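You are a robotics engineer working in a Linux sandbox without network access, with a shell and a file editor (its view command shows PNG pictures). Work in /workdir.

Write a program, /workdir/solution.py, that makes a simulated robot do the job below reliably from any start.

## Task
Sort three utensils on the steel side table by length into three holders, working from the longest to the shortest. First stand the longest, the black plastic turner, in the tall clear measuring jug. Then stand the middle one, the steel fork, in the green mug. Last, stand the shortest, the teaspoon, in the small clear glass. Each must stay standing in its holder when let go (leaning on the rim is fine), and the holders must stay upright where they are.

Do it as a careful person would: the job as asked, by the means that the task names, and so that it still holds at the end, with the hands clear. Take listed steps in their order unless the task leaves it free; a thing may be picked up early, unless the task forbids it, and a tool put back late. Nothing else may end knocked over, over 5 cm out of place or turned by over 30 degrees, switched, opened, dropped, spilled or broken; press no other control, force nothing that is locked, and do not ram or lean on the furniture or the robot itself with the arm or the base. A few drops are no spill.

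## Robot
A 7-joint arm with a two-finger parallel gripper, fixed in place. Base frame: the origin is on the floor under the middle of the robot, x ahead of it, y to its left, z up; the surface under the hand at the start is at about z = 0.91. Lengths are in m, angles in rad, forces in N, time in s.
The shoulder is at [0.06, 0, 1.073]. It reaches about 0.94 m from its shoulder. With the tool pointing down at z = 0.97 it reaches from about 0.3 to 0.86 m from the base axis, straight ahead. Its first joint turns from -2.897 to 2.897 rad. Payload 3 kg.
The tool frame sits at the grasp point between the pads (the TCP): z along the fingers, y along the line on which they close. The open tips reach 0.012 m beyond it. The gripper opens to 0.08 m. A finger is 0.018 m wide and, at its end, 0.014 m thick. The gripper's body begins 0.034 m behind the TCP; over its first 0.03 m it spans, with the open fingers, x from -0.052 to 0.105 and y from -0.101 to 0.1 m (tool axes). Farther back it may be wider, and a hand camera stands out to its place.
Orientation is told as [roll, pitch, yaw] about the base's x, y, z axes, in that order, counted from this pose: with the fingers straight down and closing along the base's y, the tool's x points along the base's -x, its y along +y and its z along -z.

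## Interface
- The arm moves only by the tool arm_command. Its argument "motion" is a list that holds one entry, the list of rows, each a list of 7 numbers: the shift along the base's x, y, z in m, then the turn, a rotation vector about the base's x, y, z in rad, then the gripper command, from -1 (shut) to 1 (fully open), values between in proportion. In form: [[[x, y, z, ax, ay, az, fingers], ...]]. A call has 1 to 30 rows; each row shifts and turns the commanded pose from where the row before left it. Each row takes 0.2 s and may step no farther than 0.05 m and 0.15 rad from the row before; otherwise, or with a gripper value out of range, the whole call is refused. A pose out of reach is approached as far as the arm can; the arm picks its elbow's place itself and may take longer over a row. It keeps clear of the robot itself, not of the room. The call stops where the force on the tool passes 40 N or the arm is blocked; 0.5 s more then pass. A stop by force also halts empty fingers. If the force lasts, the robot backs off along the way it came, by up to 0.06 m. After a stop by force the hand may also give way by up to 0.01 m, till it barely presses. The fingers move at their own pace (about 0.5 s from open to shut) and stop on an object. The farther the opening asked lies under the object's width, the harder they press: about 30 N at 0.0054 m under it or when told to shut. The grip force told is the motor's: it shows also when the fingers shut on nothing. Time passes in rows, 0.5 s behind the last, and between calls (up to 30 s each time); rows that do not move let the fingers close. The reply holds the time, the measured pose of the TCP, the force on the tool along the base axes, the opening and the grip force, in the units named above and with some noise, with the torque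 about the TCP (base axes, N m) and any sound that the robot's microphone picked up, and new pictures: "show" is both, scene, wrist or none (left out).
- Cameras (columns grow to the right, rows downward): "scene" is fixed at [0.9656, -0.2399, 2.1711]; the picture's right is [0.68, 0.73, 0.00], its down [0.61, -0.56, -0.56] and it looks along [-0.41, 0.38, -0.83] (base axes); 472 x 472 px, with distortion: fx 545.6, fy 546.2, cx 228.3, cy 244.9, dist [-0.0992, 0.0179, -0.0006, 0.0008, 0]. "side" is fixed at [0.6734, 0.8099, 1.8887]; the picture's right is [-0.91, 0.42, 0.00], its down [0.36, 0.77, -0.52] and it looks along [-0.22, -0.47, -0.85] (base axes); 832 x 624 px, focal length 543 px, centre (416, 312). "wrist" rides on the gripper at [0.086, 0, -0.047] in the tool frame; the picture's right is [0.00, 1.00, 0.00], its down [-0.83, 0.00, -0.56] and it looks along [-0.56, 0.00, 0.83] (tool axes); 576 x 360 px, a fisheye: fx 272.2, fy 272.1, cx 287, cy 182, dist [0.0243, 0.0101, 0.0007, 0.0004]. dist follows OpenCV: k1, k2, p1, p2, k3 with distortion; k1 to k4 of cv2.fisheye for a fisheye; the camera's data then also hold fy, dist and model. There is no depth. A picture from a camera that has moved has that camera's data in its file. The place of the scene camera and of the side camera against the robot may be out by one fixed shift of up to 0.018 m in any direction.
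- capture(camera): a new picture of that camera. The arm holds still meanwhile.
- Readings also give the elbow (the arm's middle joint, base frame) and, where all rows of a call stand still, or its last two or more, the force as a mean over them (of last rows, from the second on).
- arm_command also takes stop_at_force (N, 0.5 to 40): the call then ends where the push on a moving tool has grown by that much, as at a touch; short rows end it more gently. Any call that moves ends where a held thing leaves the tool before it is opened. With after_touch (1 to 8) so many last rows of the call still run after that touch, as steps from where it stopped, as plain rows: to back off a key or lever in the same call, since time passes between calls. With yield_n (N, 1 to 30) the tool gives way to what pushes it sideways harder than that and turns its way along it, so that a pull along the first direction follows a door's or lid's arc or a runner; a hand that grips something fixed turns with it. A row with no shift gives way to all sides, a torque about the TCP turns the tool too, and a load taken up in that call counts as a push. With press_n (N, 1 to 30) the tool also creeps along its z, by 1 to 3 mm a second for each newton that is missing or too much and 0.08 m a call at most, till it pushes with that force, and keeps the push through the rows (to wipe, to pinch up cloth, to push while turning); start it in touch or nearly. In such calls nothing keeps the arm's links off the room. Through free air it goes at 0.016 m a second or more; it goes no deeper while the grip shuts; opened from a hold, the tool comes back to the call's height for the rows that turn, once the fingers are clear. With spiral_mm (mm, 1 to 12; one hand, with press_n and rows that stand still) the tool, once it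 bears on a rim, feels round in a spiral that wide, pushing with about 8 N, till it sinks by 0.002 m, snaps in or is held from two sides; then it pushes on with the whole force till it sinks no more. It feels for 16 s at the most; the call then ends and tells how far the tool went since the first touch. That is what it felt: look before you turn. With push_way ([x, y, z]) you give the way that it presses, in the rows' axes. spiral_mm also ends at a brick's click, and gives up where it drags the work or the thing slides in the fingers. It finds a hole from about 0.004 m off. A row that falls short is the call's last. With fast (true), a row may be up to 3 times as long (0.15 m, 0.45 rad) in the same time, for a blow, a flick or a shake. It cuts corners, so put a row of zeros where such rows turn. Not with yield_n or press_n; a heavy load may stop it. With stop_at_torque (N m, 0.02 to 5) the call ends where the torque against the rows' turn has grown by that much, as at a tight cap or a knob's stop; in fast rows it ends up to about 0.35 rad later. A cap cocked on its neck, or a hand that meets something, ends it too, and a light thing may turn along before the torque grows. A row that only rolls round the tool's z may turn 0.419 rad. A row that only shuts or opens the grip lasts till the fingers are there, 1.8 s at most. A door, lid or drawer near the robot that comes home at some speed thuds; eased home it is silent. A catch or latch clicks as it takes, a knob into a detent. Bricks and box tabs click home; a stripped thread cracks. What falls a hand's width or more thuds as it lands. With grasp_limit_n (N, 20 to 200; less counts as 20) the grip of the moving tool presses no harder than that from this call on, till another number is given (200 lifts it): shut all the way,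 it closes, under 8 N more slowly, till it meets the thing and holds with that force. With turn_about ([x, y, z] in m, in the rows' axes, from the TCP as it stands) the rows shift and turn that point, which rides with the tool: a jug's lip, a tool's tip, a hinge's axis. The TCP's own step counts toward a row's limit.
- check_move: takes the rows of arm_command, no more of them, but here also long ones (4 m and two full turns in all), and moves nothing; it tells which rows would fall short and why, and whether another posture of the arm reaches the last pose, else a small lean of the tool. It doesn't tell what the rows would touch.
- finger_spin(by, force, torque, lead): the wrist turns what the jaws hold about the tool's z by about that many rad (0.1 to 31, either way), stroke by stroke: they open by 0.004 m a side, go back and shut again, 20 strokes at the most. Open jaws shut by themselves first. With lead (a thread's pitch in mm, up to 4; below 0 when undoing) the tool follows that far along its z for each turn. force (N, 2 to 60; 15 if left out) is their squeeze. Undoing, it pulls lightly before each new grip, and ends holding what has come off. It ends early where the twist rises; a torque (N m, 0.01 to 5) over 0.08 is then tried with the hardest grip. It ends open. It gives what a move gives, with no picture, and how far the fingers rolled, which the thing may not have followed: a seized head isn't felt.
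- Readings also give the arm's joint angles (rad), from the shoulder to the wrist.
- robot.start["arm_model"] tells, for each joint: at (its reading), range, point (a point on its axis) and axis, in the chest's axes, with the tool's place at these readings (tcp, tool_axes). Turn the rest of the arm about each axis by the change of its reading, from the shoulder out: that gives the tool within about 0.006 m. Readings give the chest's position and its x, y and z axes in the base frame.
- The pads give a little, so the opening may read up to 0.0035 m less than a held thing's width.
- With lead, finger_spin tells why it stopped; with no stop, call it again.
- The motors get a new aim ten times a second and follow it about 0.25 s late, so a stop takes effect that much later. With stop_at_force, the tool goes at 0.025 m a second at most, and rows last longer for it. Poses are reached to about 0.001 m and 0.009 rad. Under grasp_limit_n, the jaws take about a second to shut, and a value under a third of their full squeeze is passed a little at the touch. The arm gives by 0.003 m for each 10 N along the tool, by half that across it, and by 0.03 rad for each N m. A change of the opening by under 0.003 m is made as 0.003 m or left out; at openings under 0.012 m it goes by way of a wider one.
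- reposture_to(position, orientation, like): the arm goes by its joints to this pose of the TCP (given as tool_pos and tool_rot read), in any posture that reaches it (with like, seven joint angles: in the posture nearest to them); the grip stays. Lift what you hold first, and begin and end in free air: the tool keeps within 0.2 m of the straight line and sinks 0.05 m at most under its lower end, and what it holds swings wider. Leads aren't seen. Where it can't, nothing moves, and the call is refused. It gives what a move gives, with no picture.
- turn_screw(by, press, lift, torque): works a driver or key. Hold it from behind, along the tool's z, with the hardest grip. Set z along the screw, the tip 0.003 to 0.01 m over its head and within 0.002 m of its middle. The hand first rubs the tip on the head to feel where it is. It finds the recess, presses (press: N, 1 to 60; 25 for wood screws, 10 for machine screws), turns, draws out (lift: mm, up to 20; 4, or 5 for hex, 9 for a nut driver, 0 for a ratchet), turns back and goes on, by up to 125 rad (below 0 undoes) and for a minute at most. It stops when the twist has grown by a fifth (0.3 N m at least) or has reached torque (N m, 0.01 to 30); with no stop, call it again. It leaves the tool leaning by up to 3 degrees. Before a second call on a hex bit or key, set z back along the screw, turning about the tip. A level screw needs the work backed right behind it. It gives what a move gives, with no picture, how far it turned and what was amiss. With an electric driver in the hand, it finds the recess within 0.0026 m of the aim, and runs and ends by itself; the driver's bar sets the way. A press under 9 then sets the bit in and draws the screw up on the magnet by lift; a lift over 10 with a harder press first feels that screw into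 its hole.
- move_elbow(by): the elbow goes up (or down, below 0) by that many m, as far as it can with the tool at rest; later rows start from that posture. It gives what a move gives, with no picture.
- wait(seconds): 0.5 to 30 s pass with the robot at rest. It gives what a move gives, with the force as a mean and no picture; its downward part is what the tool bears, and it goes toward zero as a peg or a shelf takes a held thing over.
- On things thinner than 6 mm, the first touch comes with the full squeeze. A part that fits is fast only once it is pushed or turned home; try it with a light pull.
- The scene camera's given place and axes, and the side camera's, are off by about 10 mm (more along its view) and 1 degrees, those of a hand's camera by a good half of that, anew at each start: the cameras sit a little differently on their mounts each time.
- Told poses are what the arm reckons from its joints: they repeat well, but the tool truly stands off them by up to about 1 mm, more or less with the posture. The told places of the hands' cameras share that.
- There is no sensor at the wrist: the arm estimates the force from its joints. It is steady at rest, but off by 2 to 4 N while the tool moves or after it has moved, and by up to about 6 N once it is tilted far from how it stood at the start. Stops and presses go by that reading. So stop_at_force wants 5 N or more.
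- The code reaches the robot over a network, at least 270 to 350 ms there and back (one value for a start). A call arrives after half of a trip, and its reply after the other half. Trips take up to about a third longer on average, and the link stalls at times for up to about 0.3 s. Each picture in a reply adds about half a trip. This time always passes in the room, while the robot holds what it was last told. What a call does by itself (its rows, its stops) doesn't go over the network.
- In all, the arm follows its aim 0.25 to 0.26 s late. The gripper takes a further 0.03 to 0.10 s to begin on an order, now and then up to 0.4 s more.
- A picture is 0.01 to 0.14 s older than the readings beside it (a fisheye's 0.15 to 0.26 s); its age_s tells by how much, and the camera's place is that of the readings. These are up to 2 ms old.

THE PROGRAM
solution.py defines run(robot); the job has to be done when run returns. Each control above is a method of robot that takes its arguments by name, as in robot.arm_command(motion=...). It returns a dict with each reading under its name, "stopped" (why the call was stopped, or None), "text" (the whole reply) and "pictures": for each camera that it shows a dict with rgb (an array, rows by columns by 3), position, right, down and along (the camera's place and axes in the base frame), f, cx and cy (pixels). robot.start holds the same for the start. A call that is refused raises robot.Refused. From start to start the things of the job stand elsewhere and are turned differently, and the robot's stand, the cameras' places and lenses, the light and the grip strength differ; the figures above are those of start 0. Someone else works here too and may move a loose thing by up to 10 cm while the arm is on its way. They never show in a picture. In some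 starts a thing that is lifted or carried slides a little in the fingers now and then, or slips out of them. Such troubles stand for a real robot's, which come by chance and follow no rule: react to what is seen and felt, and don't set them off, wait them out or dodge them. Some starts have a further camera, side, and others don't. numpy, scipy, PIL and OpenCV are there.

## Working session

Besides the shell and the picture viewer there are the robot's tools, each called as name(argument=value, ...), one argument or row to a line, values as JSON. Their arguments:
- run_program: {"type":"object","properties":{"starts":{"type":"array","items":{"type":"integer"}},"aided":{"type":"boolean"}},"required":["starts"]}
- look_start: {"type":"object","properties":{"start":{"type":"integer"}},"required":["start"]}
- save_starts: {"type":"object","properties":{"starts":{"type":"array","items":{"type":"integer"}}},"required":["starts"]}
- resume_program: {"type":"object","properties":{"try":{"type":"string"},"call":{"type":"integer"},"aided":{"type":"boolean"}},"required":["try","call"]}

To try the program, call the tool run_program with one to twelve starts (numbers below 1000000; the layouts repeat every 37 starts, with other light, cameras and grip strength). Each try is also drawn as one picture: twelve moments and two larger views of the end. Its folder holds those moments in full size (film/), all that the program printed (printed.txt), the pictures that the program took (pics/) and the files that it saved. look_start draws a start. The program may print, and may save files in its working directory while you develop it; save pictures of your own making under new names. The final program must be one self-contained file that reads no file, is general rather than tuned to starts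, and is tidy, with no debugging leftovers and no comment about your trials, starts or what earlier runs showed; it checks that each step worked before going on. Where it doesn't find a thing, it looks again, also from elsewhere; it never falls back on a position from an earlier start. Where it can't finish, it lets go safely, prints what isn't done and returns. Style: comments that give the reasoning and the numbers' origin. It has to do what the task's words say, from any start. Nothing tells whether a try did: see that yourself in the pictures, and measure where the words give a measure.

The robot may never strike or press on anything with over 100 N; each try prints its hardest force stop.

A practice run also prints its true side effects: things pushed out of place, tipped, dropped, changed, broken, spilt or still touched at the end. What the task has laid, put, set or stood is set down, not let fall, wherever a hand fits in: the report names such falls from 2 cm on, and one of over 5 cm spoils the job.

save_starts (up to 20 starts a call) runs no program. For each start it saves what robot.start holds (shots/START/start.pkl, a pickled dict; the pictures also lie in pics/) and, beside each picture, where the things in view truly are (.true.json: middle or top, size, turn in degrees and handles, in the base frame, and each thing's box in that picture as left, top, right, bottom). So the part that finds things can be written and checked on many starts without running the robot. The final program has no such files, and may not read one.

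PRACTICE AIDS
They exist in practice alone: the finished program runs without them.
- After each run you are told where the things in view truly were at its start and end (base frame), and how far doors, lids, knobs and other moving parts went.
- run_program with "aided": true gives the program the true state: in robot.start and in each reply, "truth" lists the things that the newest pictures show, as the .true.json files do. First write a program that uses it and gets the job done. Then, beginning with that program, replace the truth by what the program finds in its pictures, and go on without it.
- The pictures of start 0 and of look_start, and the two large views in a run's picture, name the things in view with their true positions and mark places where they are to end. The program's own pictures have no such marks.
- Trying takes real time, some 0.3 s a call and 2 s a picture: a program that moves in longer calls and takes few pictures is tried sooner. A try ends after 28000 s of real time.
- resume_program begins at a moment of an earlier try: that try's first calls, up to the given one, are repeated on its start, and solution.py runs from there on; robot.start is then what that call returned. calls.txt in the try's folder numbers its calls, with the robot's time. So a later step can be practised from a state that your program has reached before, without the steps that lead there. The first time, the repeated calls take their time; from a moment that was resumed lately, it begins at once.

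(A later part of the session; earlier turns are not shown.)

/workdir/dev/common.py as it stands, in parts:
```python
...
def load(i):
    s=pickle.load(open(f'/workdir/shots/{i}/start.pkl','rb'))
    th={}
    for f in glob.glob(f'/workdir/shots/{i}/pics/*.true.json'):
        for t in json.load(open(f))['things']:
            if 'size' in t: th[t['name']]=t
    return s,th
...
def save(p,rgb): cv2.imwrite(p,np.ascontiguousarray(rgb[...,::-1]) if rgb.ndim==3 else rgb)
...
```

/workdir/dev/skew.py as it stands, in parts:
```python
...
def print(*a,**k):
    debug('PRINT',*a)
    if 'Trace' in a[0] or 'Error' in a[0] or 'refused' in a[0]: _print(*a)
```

View /workdir/dev/ends.png

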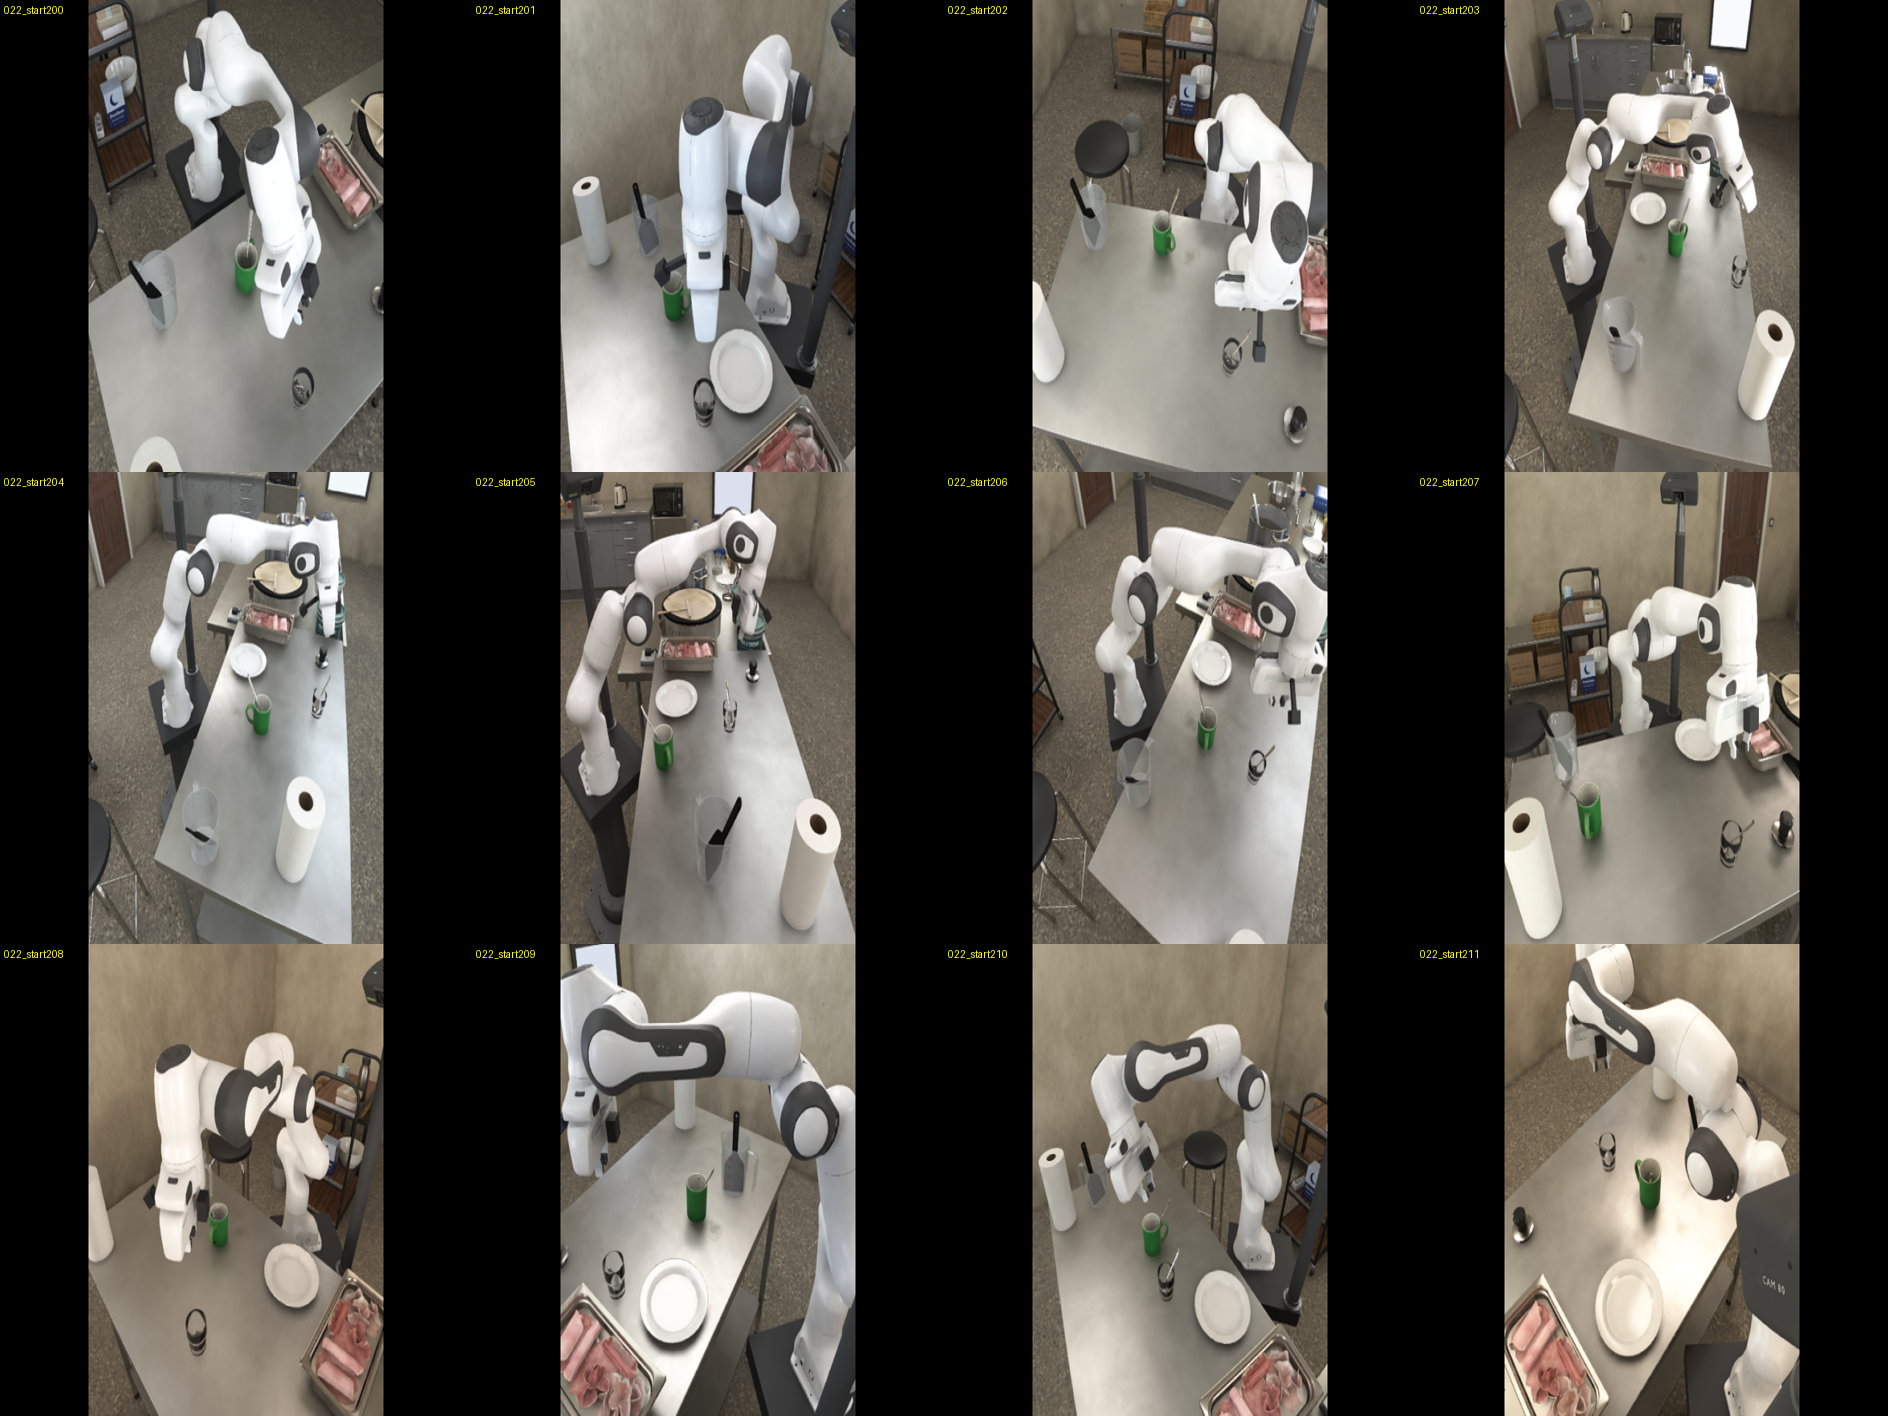

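run_program(
  starts=[212,213,214,215,216,217,218,219,220,221,222,223],
)

```text
start 212: the program ran to its end; ended at 634 s after 282 calls; force stops 0; side effects: none; picture: runs/023_start212/film.png
truly, at the start (base frame, m): black turner middle [0.151, 0.394, 0.932], turned -85.0 degrees; measuring jug middle [0.631, 0.041, 0.982], turned -132.0 degrees; fork middle [0.728, 0.488, 0.921], turned 56.0 degrees; tea mug middle [0.485, 0.165, 0.957], turned 178.0 degrees; teaspoon middle [0.573, 0.693, 0.917], turned 39.0 degrees; small glass middle [0.554, 0.563, 0.95], turned -64.0 degrees; white dish middle [0.136, 0.443, 0.921], turned 135.0 degrees
truly, at the end (base frame, m): black turner middle [0.657, 0.035, 1.009], turned -46.0 degrees; measuring jug middle [0.631, 0.041, 0.982], turned -132.0 degrees; fork middle [0.477, 0.164, 0.998], turned 2.0 degrees; tea mug middle [0.485, 0.165, 0.957], turned 178.0 degrees; teaspoon middle [0.555, 0.581, 0.975], turned -92.0 degrees; small glass middle [0.554, 0.563, 0.95], turned -64.0 degrees; greasing pad middle [0.332, 0.827, 0.942], turned 135.0 degrees
Trouble: the fork is not where it was.
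Trouble: the fork is not where it was.
Trouble: the utensil slipped out of the fingers.
Trouble: the utensil slipped out of the fingers.
Trouble: the utensil slipped out of the fingers.
The turner stands in the measuring jug.
The fork stands in the green mug.
The teaspoon stands in the small glass.

start 213: the program ran to its end; ended at 544 s after 253 calls; force stops 0; side effects: none; picture: runs/023_start213/film.png
truly, at the start (base frame, m): black turner middle [0.222, 0.394, 0.932], turned -85.0 degrees; measuring jug middle [0.598, 0.03, 0.982], turned 159.0 degrees; fork middle [0.73, 0.326, 0.921], turned 156.0 degrees; tea mug middle [0.602, 0.45, 0.957], turned -16.0 degrees; teaspoon middle [0.404, 0.614, 0.917], turned -12.0 degrees; small glass middle [0.428, 0.415, 0.95], turned 87.0 degrees
truly, at the end (base frame, m): black turner middle [0.632, 0.039, 1.009], turned 34.0 degrees; measuring jug middle [0.599, 0.031, 0.982], turned 159.0 degrees; fork middle [0.586, 0.481, 0.998], turned -93.0 degrees; tea mug middle [0.602, 0.45, 0.957], turned -16.0 degrees; teaspoon middle [0.416, 0.428, 0.975], turned -53.0 degrees; small glass middle [0.428, 0.415, 0.95], turned 87.0 degrees; white dish middle [0.207, 0.443, 0.921], turned 135.0 degrees
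Trouble: the utensil slipped out of the fingers.
Trouble: the utensil slipped out of the fingers.
Trouble: the utensil slipped out of the fingers.
Trouble: the utensil slipped out of the fingers.
Trouble: the teaspoon is not where it was.
The turner stands in the measuring jug.
The fork stands in the green mug.
The teaspoon stands in the small glass.

start 214: the program ran to its end; ended at 352 s after 155 calls; force stops 0; side effects: none; picture: runs/023_start214/film.png
truly, at the start (base frame, m): black turner middle [0.222, 0.323, 0.932], turned -85.0 degrees; measuring jug middle [0.705, 0.079, 0.982], turned 109.0 degrees; fork middle [0.699, 0.361, 0.921], turned -176.0 degrees; tea mug middle [0.415, 0.143, 0.957], turned -73.0 degrees; teaspoon middle [0.581, 0.584, 0.917], turned 77.0 degrees; small glass middle [0.319, 0.528, 0.95], turned 102.0 degrees
truly, at the end (base frame, m): black turner middle [0.732, 0.055, 1.009], turned -25.0 degrees; measuring jug middle [0.705, 0.079, 0.982], turned 109.0 degrees; fork middle [0.383, 0.16, 0.998], turned -3.0 degrees; tea mug middle [0.415, 0.143, 0.957], turned -73.0 degrees; teaspoon middle [0.307, 0.515, 0.975], turned 47.0 degrees; small glass middle [0.319, 0.528, 0.95], turned 102.0 degrees; white dish middle [0.207, 0.372, 0.921], turned 135.0 degrees; ham slice middle [0.149, 0.67, 0.956], its own corners [[0.185, 0.655, 0.956], [0.119, 0.702, 0.954], [0.102, 0.678, 0.958], [0.161, 0.63, 0.953]], 30% lying open; ham slice middle [0.142, 0.655, 0.95], its own corners [[0.199, 0.651, 0.95], [0.136, 0.713, 0.95], [0.082, 0.678, 0.95], [0.152, 0.597, 0.95]], 100% lying open; ham slice middle [0.114, 0.623, 0.958], its own corners [[0.155, 0.601, 0.952], [0.082, 0.658, 0.95], [0.078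, 0.653, 0.953], [0.163, 0.597, 0.955]], 28% lying open; cured ham slice middle [0.087, 0.532, 0.953], its own corners [[0.105, 0.572, 0.953], [0.046, 0.515, 0.951], [0.068, 0.488, 0.957], [0.13, 0.548, 0.955]], 64% lying open; greasing pad middle [0.403, 0.757, 0.942], turned 135.0 degrees; ham slice middle [0.072, 0.592, 0.95], its own corners [[0.132, 0.574, 0.95], [0.066, 0.649, 0.95], [0.015, 0.613, 0.95], [0.077, 0.533, 0.95]], 100% lying open; drain shelf middle [0.073, 0.591, 0.931], turned 133.0 degrees; ham slice middle [0.044, 0.577, 0.961], its own corners [[0.061, 0.58, 0.976], [0.037, 0.603, 0.964], [0.021, 0.558, 0.966], [0.056, 0.561, 0.969]], 46% lying open; ham pan middle [0.073, 0.591, 0.943], turned 133.0 degrees
The turner stands in the measuring jug.
The fork stands in the green mug.
The teaspoon stands in the small glass.

start 215: the program ran to its end; ended at 345 s after 139 calls; force stops 0; side effects: none; picture: runs/023_start215/film.png
truly, at the start (base frame, m): black turner middle [0.222, 0.394, 0.932], turned -85.0 degrees; measuring jug middle [0.612, -0.059, 0.982], turned 110.0 degrees; fork middle [0.759, 0.342, 0.921], turned 114.0 degrees; tea mug middle [0.717, 0.146, 0.957], turned -170.0 degrees; teaspoon middle [0.734, 0.526, 0.917], turned 115.0 degrees; small glass middle [0.497, 0.487, 0.95], turned -122.0 degrees
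truly, at the end (base frame, m): black turner middle [0.639, -0.061, 1.009], turned 30.0 degrees; measuring jug middle [0.613, -0.059, 0.982], turned 110.0 degrees; fork middle [0.753, 0.169, 0.998], turned -133.0 degrees; tea mug middle [0.717, 0.146, 0.957], turned -170.0 degrees; teaspoon middle [0.515, 0.487, 0.976], turned 176.0 degrees; small glass middle [0.497, 0.487, 0.95], turned -122.0 degrees; white dish middle [0.207, 0.443, 0.921], turned 135.0 degrees
The turner stands in the measuring jug.
The fork stands in the green mug.
The teaspoon stands in the small glass.

start 216: the program ran to its end; ended at 301 s after 132 calls; force stops 0; side effects: none; picture: runs/023_start216/film.png
truly, at the start (base frame, m): black turner middle [0.222, 0.394, 0.932], turned -85.0 degrees; measuring jug middle [0.469, 0.207, 0.982], turned 176.0 degrees; fork middle [0.742, 0.477, 0.921], turned -34.0 degrees; tea mug middle [0.723, 0.302, 0.957], turned 139.0 degrees; teaspoon middle [0.588, 0.492, 0.917], turned -25.0 degrees; small glass middle [0.484, 0.695, 0.95], turned -28.0 degrees
truly, at the end (base frame, m): black turner middle [0.5, 0.236, 1.015], turned 60.0 degrees; measuring jug middle [0.469, 0.208, 0.982], turned 176.0 degrees; fork middle [0.728, 0.316, 0.998], turned -75.0 degrees; tea mug middle [0.723, 0.302, 0.957], turned 139.0 degrees; teaspoon middle [0.481, 0.713, 0.975], turned -78.0 degrees; small glass middle [0.484, 0.695, 0.95], turned -28.0 degrees; greasing pad middle [0.403, 0.827, 0.942], turned 135.0 degrees; ham slice middle [0.149, 0.741, 0.956], its own corners [[0.185, 0.726, 0.956], [0.119, 0.773, 0.954], [0.102, 0.749, 0.958], [0.161, 0.701, 0.953]], 30% lying open; ham slice middle [0.142, 0.726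, 0.95], its own corners [[0.199, 0.722, 0.95], [0.136, 0.783, 0.95], [0.082, 0.749, 0.95], [0.152, 0.668, 0.95]], 100% lying open; ham slice middle [0.114, 0.694, 0.958], its own corners [[0.155, 0.672, 0.952], [0.082, 0.729, 0.95], [0.078, 0.724, 0.953], [0.163, 0.668, 0.955]], 28% lying open
truly, parts that move: pail handle turns from 0 (shut) to 190 (open) degrees: -0 at the start, -0 to -0 on the way, -0 at the end
The turner stands in the measuring jug.
The fork stands in the green mug.
The teaspoon stands in the small glass.

start 217: the program ran to its end; ended at 403 s after 174 calls; force stops 0; side effects: none; picture: runs/023_start217/film.png
truly, at the start (base frame, m): black turner middle [0.222, 0.323, 0.932], turned -85.0 degrees; measuring jug middle [0.79, -0.011, 0.982], turned 51.0 degrees; fork middle [0.843, 0.231, 0.921], turned 41.0 degrees; tea mug middle [0.565, 0.331, 0.957], turned 167.0 degrees; teaspoon middle [0.436, 0.637, 0.917], turned -160.0 degrees; small glass middle [0.451, 0.429, 0.95], turned 166.0 degrees; white dish middle [0.207, 0.372, 0.921], turned 135.0 degrees
truly, at the end (base frame, m): black turner middle [0.797, -0.041, 1.009], turned -48.0 degrees; measuring jug middle [0.79, -0.012, 0.982], turned 51.0 degrees; fork middle [0.583, 0.353, 0.997], turned -91.0 degrees; tea mug middle [0.565, 0.331, 0.957], turned 167.0 degrees; teaspoon middle [0.452, 0.447, 0.975], turned -95.0 degrees; small glass middle [0.451, 0.429, 0.95], turned 166.0 degrees; white dish middle [0.207, 0.372, 0.921], turned 135.0 degrees; greasing pad middle [0.403, 0.757, 0.942], turned 135.0 degrees
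truly, parts that move: pail handle turns from 0 (shut) to 190 (open) degrees: -0 at the start, -0 to -0 on the way, -0 at the end
The turner stands in the measuring jug.
The fork stands in the green mug.
The teaspoon stands in the small glass.

start 218: the program ran to its end; ended at 480 s after 221 calls; force stops 0; side effects: none; picture: runs/023_start218/film.png
truly, at the start (base frame, m): black turner middle [0.151, 0.323, 0.932], turned -85.0 degrees; measuring jug middle [0.791, 0.031, 0.982], turned 101.0 degrees; fork middle [0.745, 0.323, 0.921], turned 63.0 degrees; tea mug middle [0.491, -0.038, 0.957], turned 38.0 degrees; teaspoon middle [0.599, 0.349, 0.917], turned -78.0 degrees; small glass middle [0.624, 0.499, 0.95], turned -33.0 degrees; white dish middle [0.136, 0.372, 0.921], turned 135.0 degrees
truly, at the end (base frame, m): black turner middle [0.815, 0.005, 1.009], turned -28.0 degrees; measuring jug middle [0.792, 0.031, 0.982], turned 101.0 degrees; fork middle [0.491, -0.072, 0.998], turned 124.0 degrees; tea mug middle [0.491, -0.038, 0.957], turned 38.0 degrees; teaspoon middle [0.619, 0.516, 0.975], turned -72.0 degrees; small glass middle [0.624, 0.499, 0.95], turned -33.0 degrees
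Trouble: the utensil slipped out of the fingers.
Trouble: the utensil slipped out of the fingers.
Trouble: the teaspoon is not where it was.
The turner stands in the measuring jug.
The fork stands in the green mug.
The teaspoon stands in the small glass.

start 219: the program ran to its end; ended at 417 s after 177 calls; force stops 0; side effects: none; picture: runs/023_start219/film.png
truly, at the start (base frame, m): black turner middle [0.222, 0.323, 0.932], turned -85.0 degrees; measuring jug middle [0.524, -0.01, 0.982], turned 144.0 degrees; fork middle [0.745, 0.408, 0.921], turned 109.0 degrees; tea mug middle [0.459, 0.267, 0.957], turned 177.0 degrees; teaspoon middle [0.494, 0.443, 0.917], turned 86.0 degrees; small glass middle [0.315, 0.477, 0.95], turned -48.0 degrees
truly, at the end (base frame, m): black turner middle [0.526, 0.012, 1.014], turned 107.0 degrees; measuring jug middle [0.524, -0.01, 0.982], turned 144.0 degrees; fork middle [0.451, 0.272, 0.998], turned -14.0 degrees; tea mug middle [0.459, 0.267, 0.957], turned 177.0 degrees; teaspoon middle [0.3, 0.487, 0.976], turned -30.0 degrees; small glass middle [0.314, 0.477, 0.95], turned -48.0 degrees; white dish middle [0.207, 0.372, 0.921], turned 135.0 degrees; cured ham slice middle [0.087, 0.532, 0.953], its own corners [[0.105, 0.572, 0.953], [0.046, 0.515, 0.951], [0.068, 0.488, 0.957], [0.13, 0.548, 0.955]], 64% lying open; ham slice middle [0.114, 0.623, 0.958], its own corners [[0.155, 0.601, 0.952], [0.082, 0.658, 0.95], [0.078, 0.653, 0.953], [0.163, 0.597, 0.955]], 28% lying open; ham slice middle [0.149, 0.67, 0.956], its own corners [[0.185, 0.655, 0.956], [0.119, 0.702, 0.954], [0.102, 0.678, 0.958], [0.161, 0.63, 0.953]], 30% lying open; ham slice middle [0.142, 0.655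, 0.95], its own corners [[0.199, 0.651, 0.95], [0.136, 0.713, 0.95], [0.082, 0.678, 0.95], [0.152, 0.597, 0.95]], 100% lying open; ham slice middle [0.072, 0.592, 0.95], its own corners [[0.132, 0.574, 0.95], [0.066, 0.649, 0.95], [0.015, 0.613, 0.95], [0.077, 0.533, 0.95]], 100% lying open; drain shelf middle [0.073, 0.591, 0.931], turned 133.0 degrees; greasing pad middle [0.403, 0.757, 0.942], turned 135.0 degrees; ham slice middle [0.044, 0.577, 0.961], its own corners [[0.061, 0.58, 0.976], [0.037, 0.603, 0.964], [0.021, 0.558, 0.966], [0.056, 0.561, 0.969]], 46% lying open; ham pan middle [0.073, 0.591, 0.943], turned 133.0 degrees
The turner stands in the measuring jug.
The fork stands in the green mug.
The teaspoon stands in the small glass.

start 220: the program ran to its end; ended at 362 s after 157 calls; force stops 0; side effects: none; picture: runs/023_start220/film.png
truly, at the start (base frame, m): black turner middle [0.186, 0.429, 0.932], turned -85.0 degrees; measuring jug middle [0.686, 0.132, 0.982], turned -49.0 degrees; fork middle [0.672, 0.441, 0.921], turned -85.0 degrees; tea mug middle [0.493, 0.079, 0.957], turned -152.0 degrees; teaspoon middle [0.37, 0.531, 0.917], turned 174.0 degrees; small glass middle [0.45, 0.689, 0.95], turned -84.0 degrees
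truly, at the end (base frame, m): black turner middle [0.7, 0.167, 1.015], turned 45.0 degrees; measuring jug middle [0.686, 0.132, 0.982], turned -49.0 degrees; fork middle [0.503, 0.113, 0.997], turned -77.0 degrees; tea mug middle [0.493, 0.08, 0.957], turned -152.0 degrees; teaspoon middle [0.467, 0.696, 0.975], turned -157.0 degrees; small glass middle [0.45, 0.69, 0.95], turned -84.0 degrees; greasing pad middle [0.368, 0.863, 0.942], turned 135.0 degrees; white dish middle [0.172, 0.478, 0.921], turned 135.0 degrees; ham slice middle [0.114, 0.776, 0.956], its own corners [[0.149, 0.761, 0.956], [0.084, 0.808, 0.954], [0.067, 0.784, 0.958], [0.126, 0.736, 0.953]], 30% lying open
truly, parts that move: pail handle turns from 0 (shut) to 190 (open) degrees: -0 at the start, -0 to -0 on the way, -0 at the end
The turner stands in the measuring jug.
The fork stands in the green mug.
The teaspoon stands in the small glass.

start 221: the program ran to its end; ended at 350 s after 154 calls; force stops 0; side effects: none; picture: runs/023_start221/film.png
truly, at the start (base frame, m): black turner middle [0.151, 0.394, 0.932], turned -85.0 degrees; measuring jug middle [0.584, -0.068, 0.982], turned -160.0 degrees; fork middle [0.652, 0.393, 0.921], turned 15.0 degrees; tea mug middle [0.411, 0.234, 0.957], turned -39.0 degrees; teaspoon middle [0.58, 0.546, 0.917], turned 83.0 degrees; small glass middle [0.381, 0.603, 0.95], turned 88.0 degrees
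truly, at the end (base frame, m): black turner middle [0.61, -0.084, 1.009], turned -60.0 degrees; measuring jug middle [0.584, -0.068, 0.982], turned -160.0 degrees; fork middle [0.378, 0.226, 0.998], turned 50.0 degrees; tea mug middle [0.411, 0.234, 0.957], turned -39.0 degrees; teaspoon middle [0.399, 0.607, 0.975], turned -167.0 degrees; small glass middle [0.381, 0.603, 0.95], turned 88.0 degrees; greasing pad middle [0.332, 0.827, 0.942], turned 135.0 degrees; white dish middle [0.136, 0.443, 0.921], turned 135.0 degrees; ham slice middle [0.078, 0.741, 0.956], its own corners [[0.114, 0.726, 0.956], [0.048, 0.773, 0.954], [0.032, 0.749, 0.958], [0.09, 0.701, 0.953]], 30% lying open; ham slice middle [0.071, 0.726, 0.95], its own corners [[0.129, 0.722, 0.95], [0.065, 0.783, 0.95], [0.012, 0.749, 0.95], [0.081, 0.668, 0.95]], 100% lying open; ham slice middle [0.043, 0.694, 0.958], its own corners [[0.084, 0.672, 0.952], [0.011, 0.729, 0.95], [0.008, 0.724, 0.953], [0.093, 0.668, 0.955]], 28% lying open; cured ham slice middle [0.016, 0.603, 0.953], its own corners [[0.035, 0.643, 0.953], [-0.025, 0.586, 0.951], [-0.002, 0.559, 0.957], [0.059, 0.618, 0.955]], 64% lying open
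The turner stands in the measuring jug.
The fork stands in the green mug.
The teaspoon stands in the small glass.

start 222: the program ran to its end; ended at 482 s after 216 calls; force stops 0; side effects: none; picture: runs/023_start222/film.png
truly, at the start (base frame, m): black turner middle [0.186, 0.358, 0.932], turned -85.0 degrees; measuring jug middle [0.612, 0.158, 0.982], turned -10.0 degrees; fork middle [0.704, 0.472, 0.921], turned -136.0 degrees; tea mug middle [0.35, 0.168, 0.957], turned -17.0 degrees; teaspoon middle [0.576, 0.701, 0.917], turned 3.0 degrees; small glass middle [0.427, 0.557, 0.95], turned 100.0 degrees; cured ham slice middle [0.052, 0.567, 0.953], its own corners [[0.07, 0.608, 0.953], [0.01, 0.55, 0.951], [0.033, 0.523, 0.957], [0.095, 0.583, 0.955]], 64% lying open; cured ham slice middle [-0.027, 0.53, 0.958], its own corners [[-0.002, 0.533, 0.951], [-0.035, 0.554, 0.951], [-0.042, 0.536, 0.973], [-0.018, 0.523, 0.972]], 38% lying open; cured ham slice middle [-0.032, 0.558, 0.96], its own corners [[0.0, 0.546, 0.966], [-0.044, 0.582, 0.968], [-0.064, 0.546, 0.958], [-0.037, 0.537, 0.975]], 54% lying open; ham slice middle [0.009, 0.612, 0.961], its own corners [[0.026, 0.615, 0.976], [0.002, 0.639, 0.964], [-0.014, 0.594, 0.966], [0.021, 0.596, 0.969]], 46% lying open; cured ham slice middle [-0.013, 0.591, 0.956], its own corners [[0.023, 0.577, 0.954], [-0.015, 0.612, 0.966], [-0.046, 0.592, 0.953], [-0.015, 0.582, 0.968]], 37% lying open; cured ham slice middle [-0.033, 0.561, 0.95], its own corners [[0.027, 0.549, 0.95], [-0.053, 0.623, 0.95], [-0.089, 0.563, 0.95], [-0.024, 0.502, 0.95]], 100% lying open; cured ham slice middle [-0.064, 0.565, 0.957], its own corners [[-0.042, 0.577, 0.955], [-0.063, 0.582,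 0.972], [-0.076, 0.539, 0.964], [-0.054, 0.548, 0.951]], 31% lying open; ham slice middle [0.012, 0.633, 0.959], its own corners [[0.025, 0.621, 0.981], [0.003, 0.637, 0.974], [-0.017, 0.621, 0.954], [0.032, 0.609, 0.957]], 35% lying open; ham slice middle [0.037, 0.627, 0.95], its own corners [[0.097, 0.61, 0.95], [0.031, 0.684, 0.95], [-0.02, 0.649, 0.95], [0.042, 0.568, 0.95]], 100% lying open; ham slice middle [0.079, 0.659, 0.958], its own corners [[0.12, 0.637, 0.952], [0.046, 0.693, 0.95], [0.043, 0.688, 0.953], [0.128, 0.633, 0.955]], 28% lying open
truly, at the end (base frame, m): black turner middle [0.606, 0.184, 1.009], turned 70.0 degrees; measuring jug middle [0.612, 0.159, 0.982], turned -10.0 degrees; fork middle [0.31, 0.159, 0.998], turned 29.0 degrees; tea mug middle [0.35, 0.168, 0.957], turned -17.0 degrees; teaspoon middle [0.41, 0.563, 0.976], turned -18.0 degrees; small glass middle [0.427, 0.557, 0.95], turned 100.0 degrees; greasing pad middle [0.368, 0.792, 0.942], turned 135.0 degrees; white dish middle [0.172, 0.407, 0.921], turned 135.0 degrees; ham slice middle [0.114, 0.706, 0.956], its own corners [[0.149, 0.69, 0.956], [0.084, 0.737, 0.954], [0.067, 0.713, 0.958], [0.126, 0.665, 0.953]], 30% lying open; ham slice middle [0.107, 0.691, 0.95], its own corners [[0.164, 0.687, 0.95], [0.1, 0.748, 0.95], [0.047, 0.714, 0.95], [0.116, 0.633, 0.95]], 100% lying open; ham slice middle [0.079, 0.659, 0.958], its own corners [[0.12, 0.637, 0.952], [0.046, 0.693, 0.95], [0.043, 0.688, 0.953], [0.128, 0.633, 0.955]], 28% lying open
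truly, parts that move: pail handle turns from 0 (shut) to 190 (open) degrees: -0 at the start, -0 to -0 on the way, -0 at the end
Trouble: the utensil slipped out of the fingers.
Trouble: the utensil slipped out of the fingers.
The turner stands in the measuring jug.
The fork stands in the green mug.
The teaspoon stands in the small glass.

start 223: the program ran to its end; ended at 1418 s after 746 calls; force stops 0; side effects: measuring jug tipped; tea mug was pushed out of place; measuring jug was pushed out of place; picture: runs/023_start223/film.png
truly, at the start (base frame, m): black turner middle [0.222, 0.323, 0.932], turned -85.0 degrees; measuring jug middle [0.473, 0.031, 0.982], turned 103.0 degrees; fork middle [0.723, 0.206, 0.921], turned -123.0 degrees; tea mug middle [0.548, 0.21, 0.957], turned 0.0 degrees; teaspoon middle [0.764, 0.419, 0.917], turned -129.0 degrees; small glass middle [0.322, 0.522, 0.95], turned 117.0 degrees
truly, at the end (base frame, m): black turner middle [0.384, 0.113, 0.235], turned 18.0 degrees; measuring jug middle [0.114, -0.434, 0.048], turned -149.0 degrees; fork middle [0.723, 0.206, 0.921], turned -123.0 degrees; tea mug middle [0.514, 0.048, 0.957], turned -9.0 degrees; teaspoon middle [0.764, 0.419, 0.917], turned -129.0 degrees; small glass middle [0.322, 0.522, 0.95], turned 117.0 degrees; cured ham slice middle [0.008, 0.495, 0.958], its own corners [[0.033, 0.498, 0.951], [0.001, 0.518, 0.951], [-0.007, 0.5, 0.973], [0.017, 0.487, 0.972]], 38% lying open; cured ham slice middle [0.004, 0.522, 0.96], its own corners [[0.036, 0.51, 0.966], [-0.009, 0.546, 0.968], [-0.028, 0.51, 0.958], [-0.001, 0.501, 0.975]], 54% lying open; cured ham slice middle [0.087, 0.532, 0.953], its own corners [[0.105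, 0.572, 0.953], [0.046, 0.515, 0.951], [0.068, 0.488, 0.957], [0.13, 0.548, 0.955]], 64% lying open; cured ham slice middle [0.003, 0.525, 0.95], its own corners [[0.062, 0.513, 0.95], [-0.018, 0.587, 0.95], [-0.054, 0.528, 0.95], [0.011, 0.467, 0.95]], 100% lying open; cured ham slice middle [-0.029, 0.529, 0.957], its own corners [[-0.007, 0.542, 0.955], [-0.028, 0.547, 0.972], [-0.041, 0.504, 0.964], [-0.019, 0.513, 0.951]], 31% lying open; cured ham slice middle [0.022, 0.555, 0.956], its own corners [[0.058, 0.541, 0.954], [0.02, 0.577, 0.966], [-0.01, 0.557, 0.953], [0.021, 0.547, 0.968]], 37% lying open; ham slice middle [0.044, 0.577, 0.961], its own corners [[0.061, 0.58, 0.976], [0.037, 0.603, 0.964], [0.021, 0.558, 0.966], [0.056, 0.561, 0.969]], 46% lying open; white dish middle [0.207, 0.372, 0.921], turned 135.0 degrees; ham slice middle [0.047, 0.598, 0.959], its own corners [[0.06, 0.585, 0.981], [0.039, 0.602, 0.974], [0.019, 0.586, 0.954], [0.067, 0.574, 0.957]], 35% lying open; ham slice middle [0.072, 0.592, 0.95], its own corners [[0.132, 0.574, 0.95], [0.066, 0.649, 0.95], [0.015, 0.613, 0.95], [0.077, 0.533, 0.95]], 100% lying open
truly, parts that move: pail handle turns from 0 (shut) to 190 (open) degrees: -0 at the start, -0 to -0 on the way, -0 at the end
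Trouble: the measuring jug is not where it was.
Trouble: the green mug is not where it was.
Trouble: the measuring jug is not where it was.
Trouble: the green mug is not where it was.
Trouble: the utensil slipped out of the fingers.
Trouble: the measuring jug is not where it was.
Trouble: the measuring jug is not where it was.
Trouble: the measuring jug is nowhere to be seen.
Trouble: the measuring jug is nowhere to be seen.
Trouble: stopped in row 6: the arm was blocked (arm near the robot's body); the commanded pose is now the measured one.
Trouble: the measuring jug is not where it was.
Trouble: the measuring jug is nowhere to be seen.
Trouble: the measuring jug is nowhere to be seen.
Trouble: the measuring jug is nowhere to be seen.
Trouble: the measuring jug is nowhere to be seen.
Trouble: the measuring jug is nowhere to be seen.
Not done: the turner was not seen standing in the measuring jug.
Not done: the fork was not seen standing in the green mug.
Not done: the teaspoon was not seen standing in the small glass.
```

View /workdir/runs/023_start223/film.png

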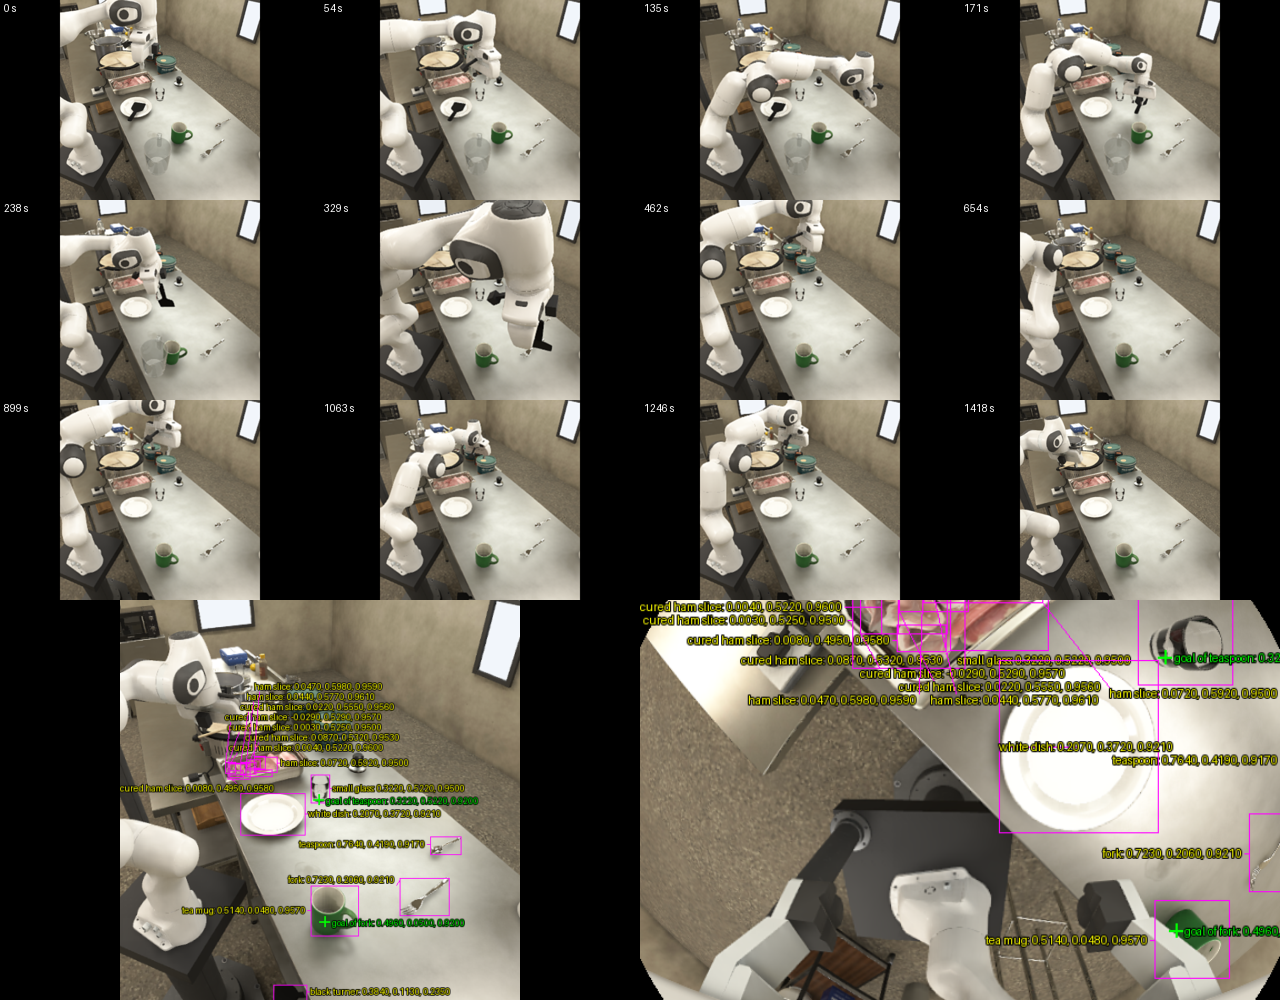

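```bash
cd /workdir/runs/023_start223; sed -n 30,175p calls.txt | awk '{printf "%s:%s:%s ", $1,$2,substr($4,1,3)}'; echo; ls pics | grep png | head -70 | tr '\n' ' '
```

```text
30:64.0:rep 31:64.3:cap 32:86.6:rep 33:87.0:cap 34:103.5:rep 35:105.8:rep 36:107.1:rep 37:107.5:cap 38:123.6:rep 39:125.0:rep 40:125.3:cap 41:135.4:arm 42:137.8:rep 43:139.7:rep 44:141.6:rep 45:143.6:rep 46:144.0:cap 47:146.5:arm 48:146.8:cap 49:150.3:arm 50:151.8:arm 51:153.4:arm 52:158.2:rep 53:159.8:rep 54:161.3:rep 55:162.7:rep 56:163.8:rep 57:165.2:arm 58:168.1:arm 59:169.5:arm 60:171.1:arm 61:173.2:arm 62:175.4:rep 63:177.4:rep 64:179.4:rep 65:180.6:rep 66:181.0:cap 67:183.3:arm 68:183.6:cap 69:187.6:arm 70:189.0:arm 71:190.7:arm 72:194.6:rep 73:196.2:rep 74:197.6:rep 75:198.0:cap 76:199.9:arm 77:202.5:rep 78:203.8:rep 79:204.1:cap 80:206.4:rep 81:206.7:cap 82:210.1:rep 83:211.1:rep 84:211.4:cap 85:214.3:rep 86:216.2:rep 87:217.9:rep 88:219.8:rep 89:221.7:rep 90:223.0:rep 91:224.9:rep 92:226.0:rep 93:226.3:cap 94:229.4:rep 95:231.3:rep 96:233.3:rep 97:235.1:rep 98:237.0:rep 99:238.1:rep 100:238.4:cap 101:241.9:rep 102:243.0:rep 103:243.4:cap 104:246.1:rep 105:248.0:rep 106:250.6:rep 107:252.6:rep 108:254.2:rep 109:256.9:rep 110:258.0:rep 111:258.4:cap 112:263.1:rep 113:263.4:cap 114:265.2:arm 115:267.7:rep 116:269.7:rep 117:271.6:rep 118:273.6:rep 119:275.1:rep 120:275.4:cap 121:279.1:rep 122:281.1:rep 123:282.4:rep 124:282.7:cap 125:285.3:rep 126:287.2:rep 127:288.9:rep 128:289.2:cap 129:291.8:rep 130:293.3:rep 131:294.8:rep 132:296.1:rep 133:296.4:cap 134:299.8:rep 135:301.9:rep 136:303.8:rep 137:305.3:rep 138:307.4:rep 139:307.6:cap 140:312.3:rep 141:313.6:rep 142:314.9:rep 143:315.2:cap 144:319.2:rep 145:321.2:rep 146:322.7:rep 147:323.1:cap 148:325.7:rep 149:327.0:rep 150:329.0:rep 151:330.4:rep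 152:330.7:cap 153:333.5:rep 154:335.4:rep 155:335.8:cap 156:338.7:rep 157:340.6:rep 158:342.1:rep 159:342.4:cap 160:347.6:rep 161:349.2:rep 162:351.9:rep 163:353.6:rep 164:354.8:rep 165:356.2:rep 166:357.5:rep 167:358.8:rep 168:359.1:cap 169:369.6:rep 170:371.5:rep 171:373.0:arm 172:374.4:arm 173:376.5:rep 174:378.4:rep 175:379.9:rep 
000_scene.png 000_side.png 000_wrist.png 003_wrist.png 007_wrist.png 011_wrist.png 014_wrist.png 018_wrist.png 026_wrist.png 032_wrist.png 038_wrist.png 042_wrist.png 047_wrist.png 051_wrist.png 059_wrist.png 061_wrist.png 083_wrist.png 085_wrist.png 093_wrist.png 098_wrist.png 100_wrist.png 103_wrist.png 114_wrist.png 122_wrist.png 125_wrist.png 134_wrist.png 136_wrist.png 144_wrist.png 149_wrist.png 153_wrist.png 159_wrist.png 165_wrist.png 170_wrist.png 174_wrist.png 180_wrist.png 183_wrist.png 187_wrist.png 197_wrist.png 206_wrist.png 211_wrist.png 217_wrist.png 224_wrist.png 231_wrist.png 235_wrist.png 243_wrist.png 253_wrist.png 258_wrist.png 262_wrist.png 265_wrist.png 268_wrist.png 276_wrist.png 284_wrist.png 287_wrist.png 296_wrist.png 300_wrist.png 307_wrist.png 322_wrist.png 329_wrist.png 337_wrist.png 349_wrist.png 363_wrist.png 371_wrist.png 381_wrist.png 387_wrist.png 394_wrist.png 397_wrist.png 401_wrist.png 404_wrist.png 408_wrist.png 410_wrist.png 
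```

```bash
cd /workdir/runs/023_start223; python - <<'E'
from PIL import Image, ImageDraw
import json, numpy as np
names=[83,85,93,98,100,103,114,122,125,134,136,144]
W,H=480,300
im=Image.new('RGB',(3*W,4*H))
for k,n in enumerate(names):
    p=Image.open(f'pics/{n:03d}_wrist.png').resize((W,H))
    ImageDraw.Draw(p).text((4,4),str(n),fill=(255,0,0))
    im.paste(p,((k%3)*W,(k//3)*H))
    j=json.load(open(f'pics/{n:03d}_wrist.json'))
    print(n,np.round(j['position'],3),np.round(j['along'],2),np.round(j['right'],2))
im.save('/workdir/dev/s223.png')
E
cat /workdir/src/p5_eyes.py | grep -n "def \|^class " 
```

```text
83 [0.471 0.45  1.098] [ 0.    0.02 -1.  ] [1. 0. 0.]
85 [0.473 0.453 1.041] [-0.    0.01 -1.  ] [ 1.    0.01 -0.  ]
93 [0.358 0.205 1.169] [ 0.75 -0.48 -0.46] [0.61 0.77 0.19]
98 [0.273 0.124 1.238] [ 0.75  0.03 -0.66] [0.2  0.94 0.27]
100 [0.273 0.124 1.238] [ 0.75  0.03 -0.66] [0.2  0.94 0.27]
103 [0.353 0.21  1.238] [ 0.67 -0.35 -0.66] [0.64 0.72 0.26]
114 [ 0.339 -0.222  1.06 ] [ 0.11  0.94 -0.32] [-0.98  0.16  0.13]
122 [0.302 0.235 1.238] [ 0.69  0.31 -0.66] [-0.17  0.95  0.27]
125 [0.344 0.345 1.237] [ 0.75 -0.08 -0.65] [0.33 0.91 0.27]
134 [ 0.609 -0.021  1.182] [-0.05  0.65 -0.76] [-0.85 -0.42 -0.31]
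136 [ 0.62  -0.057  1.22 ] [-0.48  0.58 -0.66] [-0.57 -0.78 -0.27]
144 [ 0.476 -0.007  1.31 ] [ 0.3   0.26 -0.92] [0.42 0.83 0.37]
10:def evidence(share, length):
15:def likeness(shape, place, views):
24:def on_table(shape, doubt):
29:def around(place, distance=0.13):
34:class Eyes:
37:    def __init__(self, body):
47:    def view_of(self, reply):
50:    def look(self):
53:    def views_for(self, shape, views):
64:    def anchor(self, views):
75:    def find_top(self, views):
80:    def calibrate(self, views, *doubts):
88:    def turn_handle(self, shape, views):
97:    def merit(self, shape, place, views):
106:    def matches(self, shape, views, corners, count):
112:    def overlaps(self, shape, place):
117:    def search(self, shape, views, corners, count=8):
134:    def follow(self, shape, view):
156:    def confirm(self, shape, view):
169:    def tell_apart(self):
171:        def merits():
183:    def gone(self, holder, view):
194:    def in_hand(self, shape, held, view):
203:        def tried(swing, spread):
206:        def score(place):
216:    def stands(self, shape, views):
223:        def total(shares, lengths):
```

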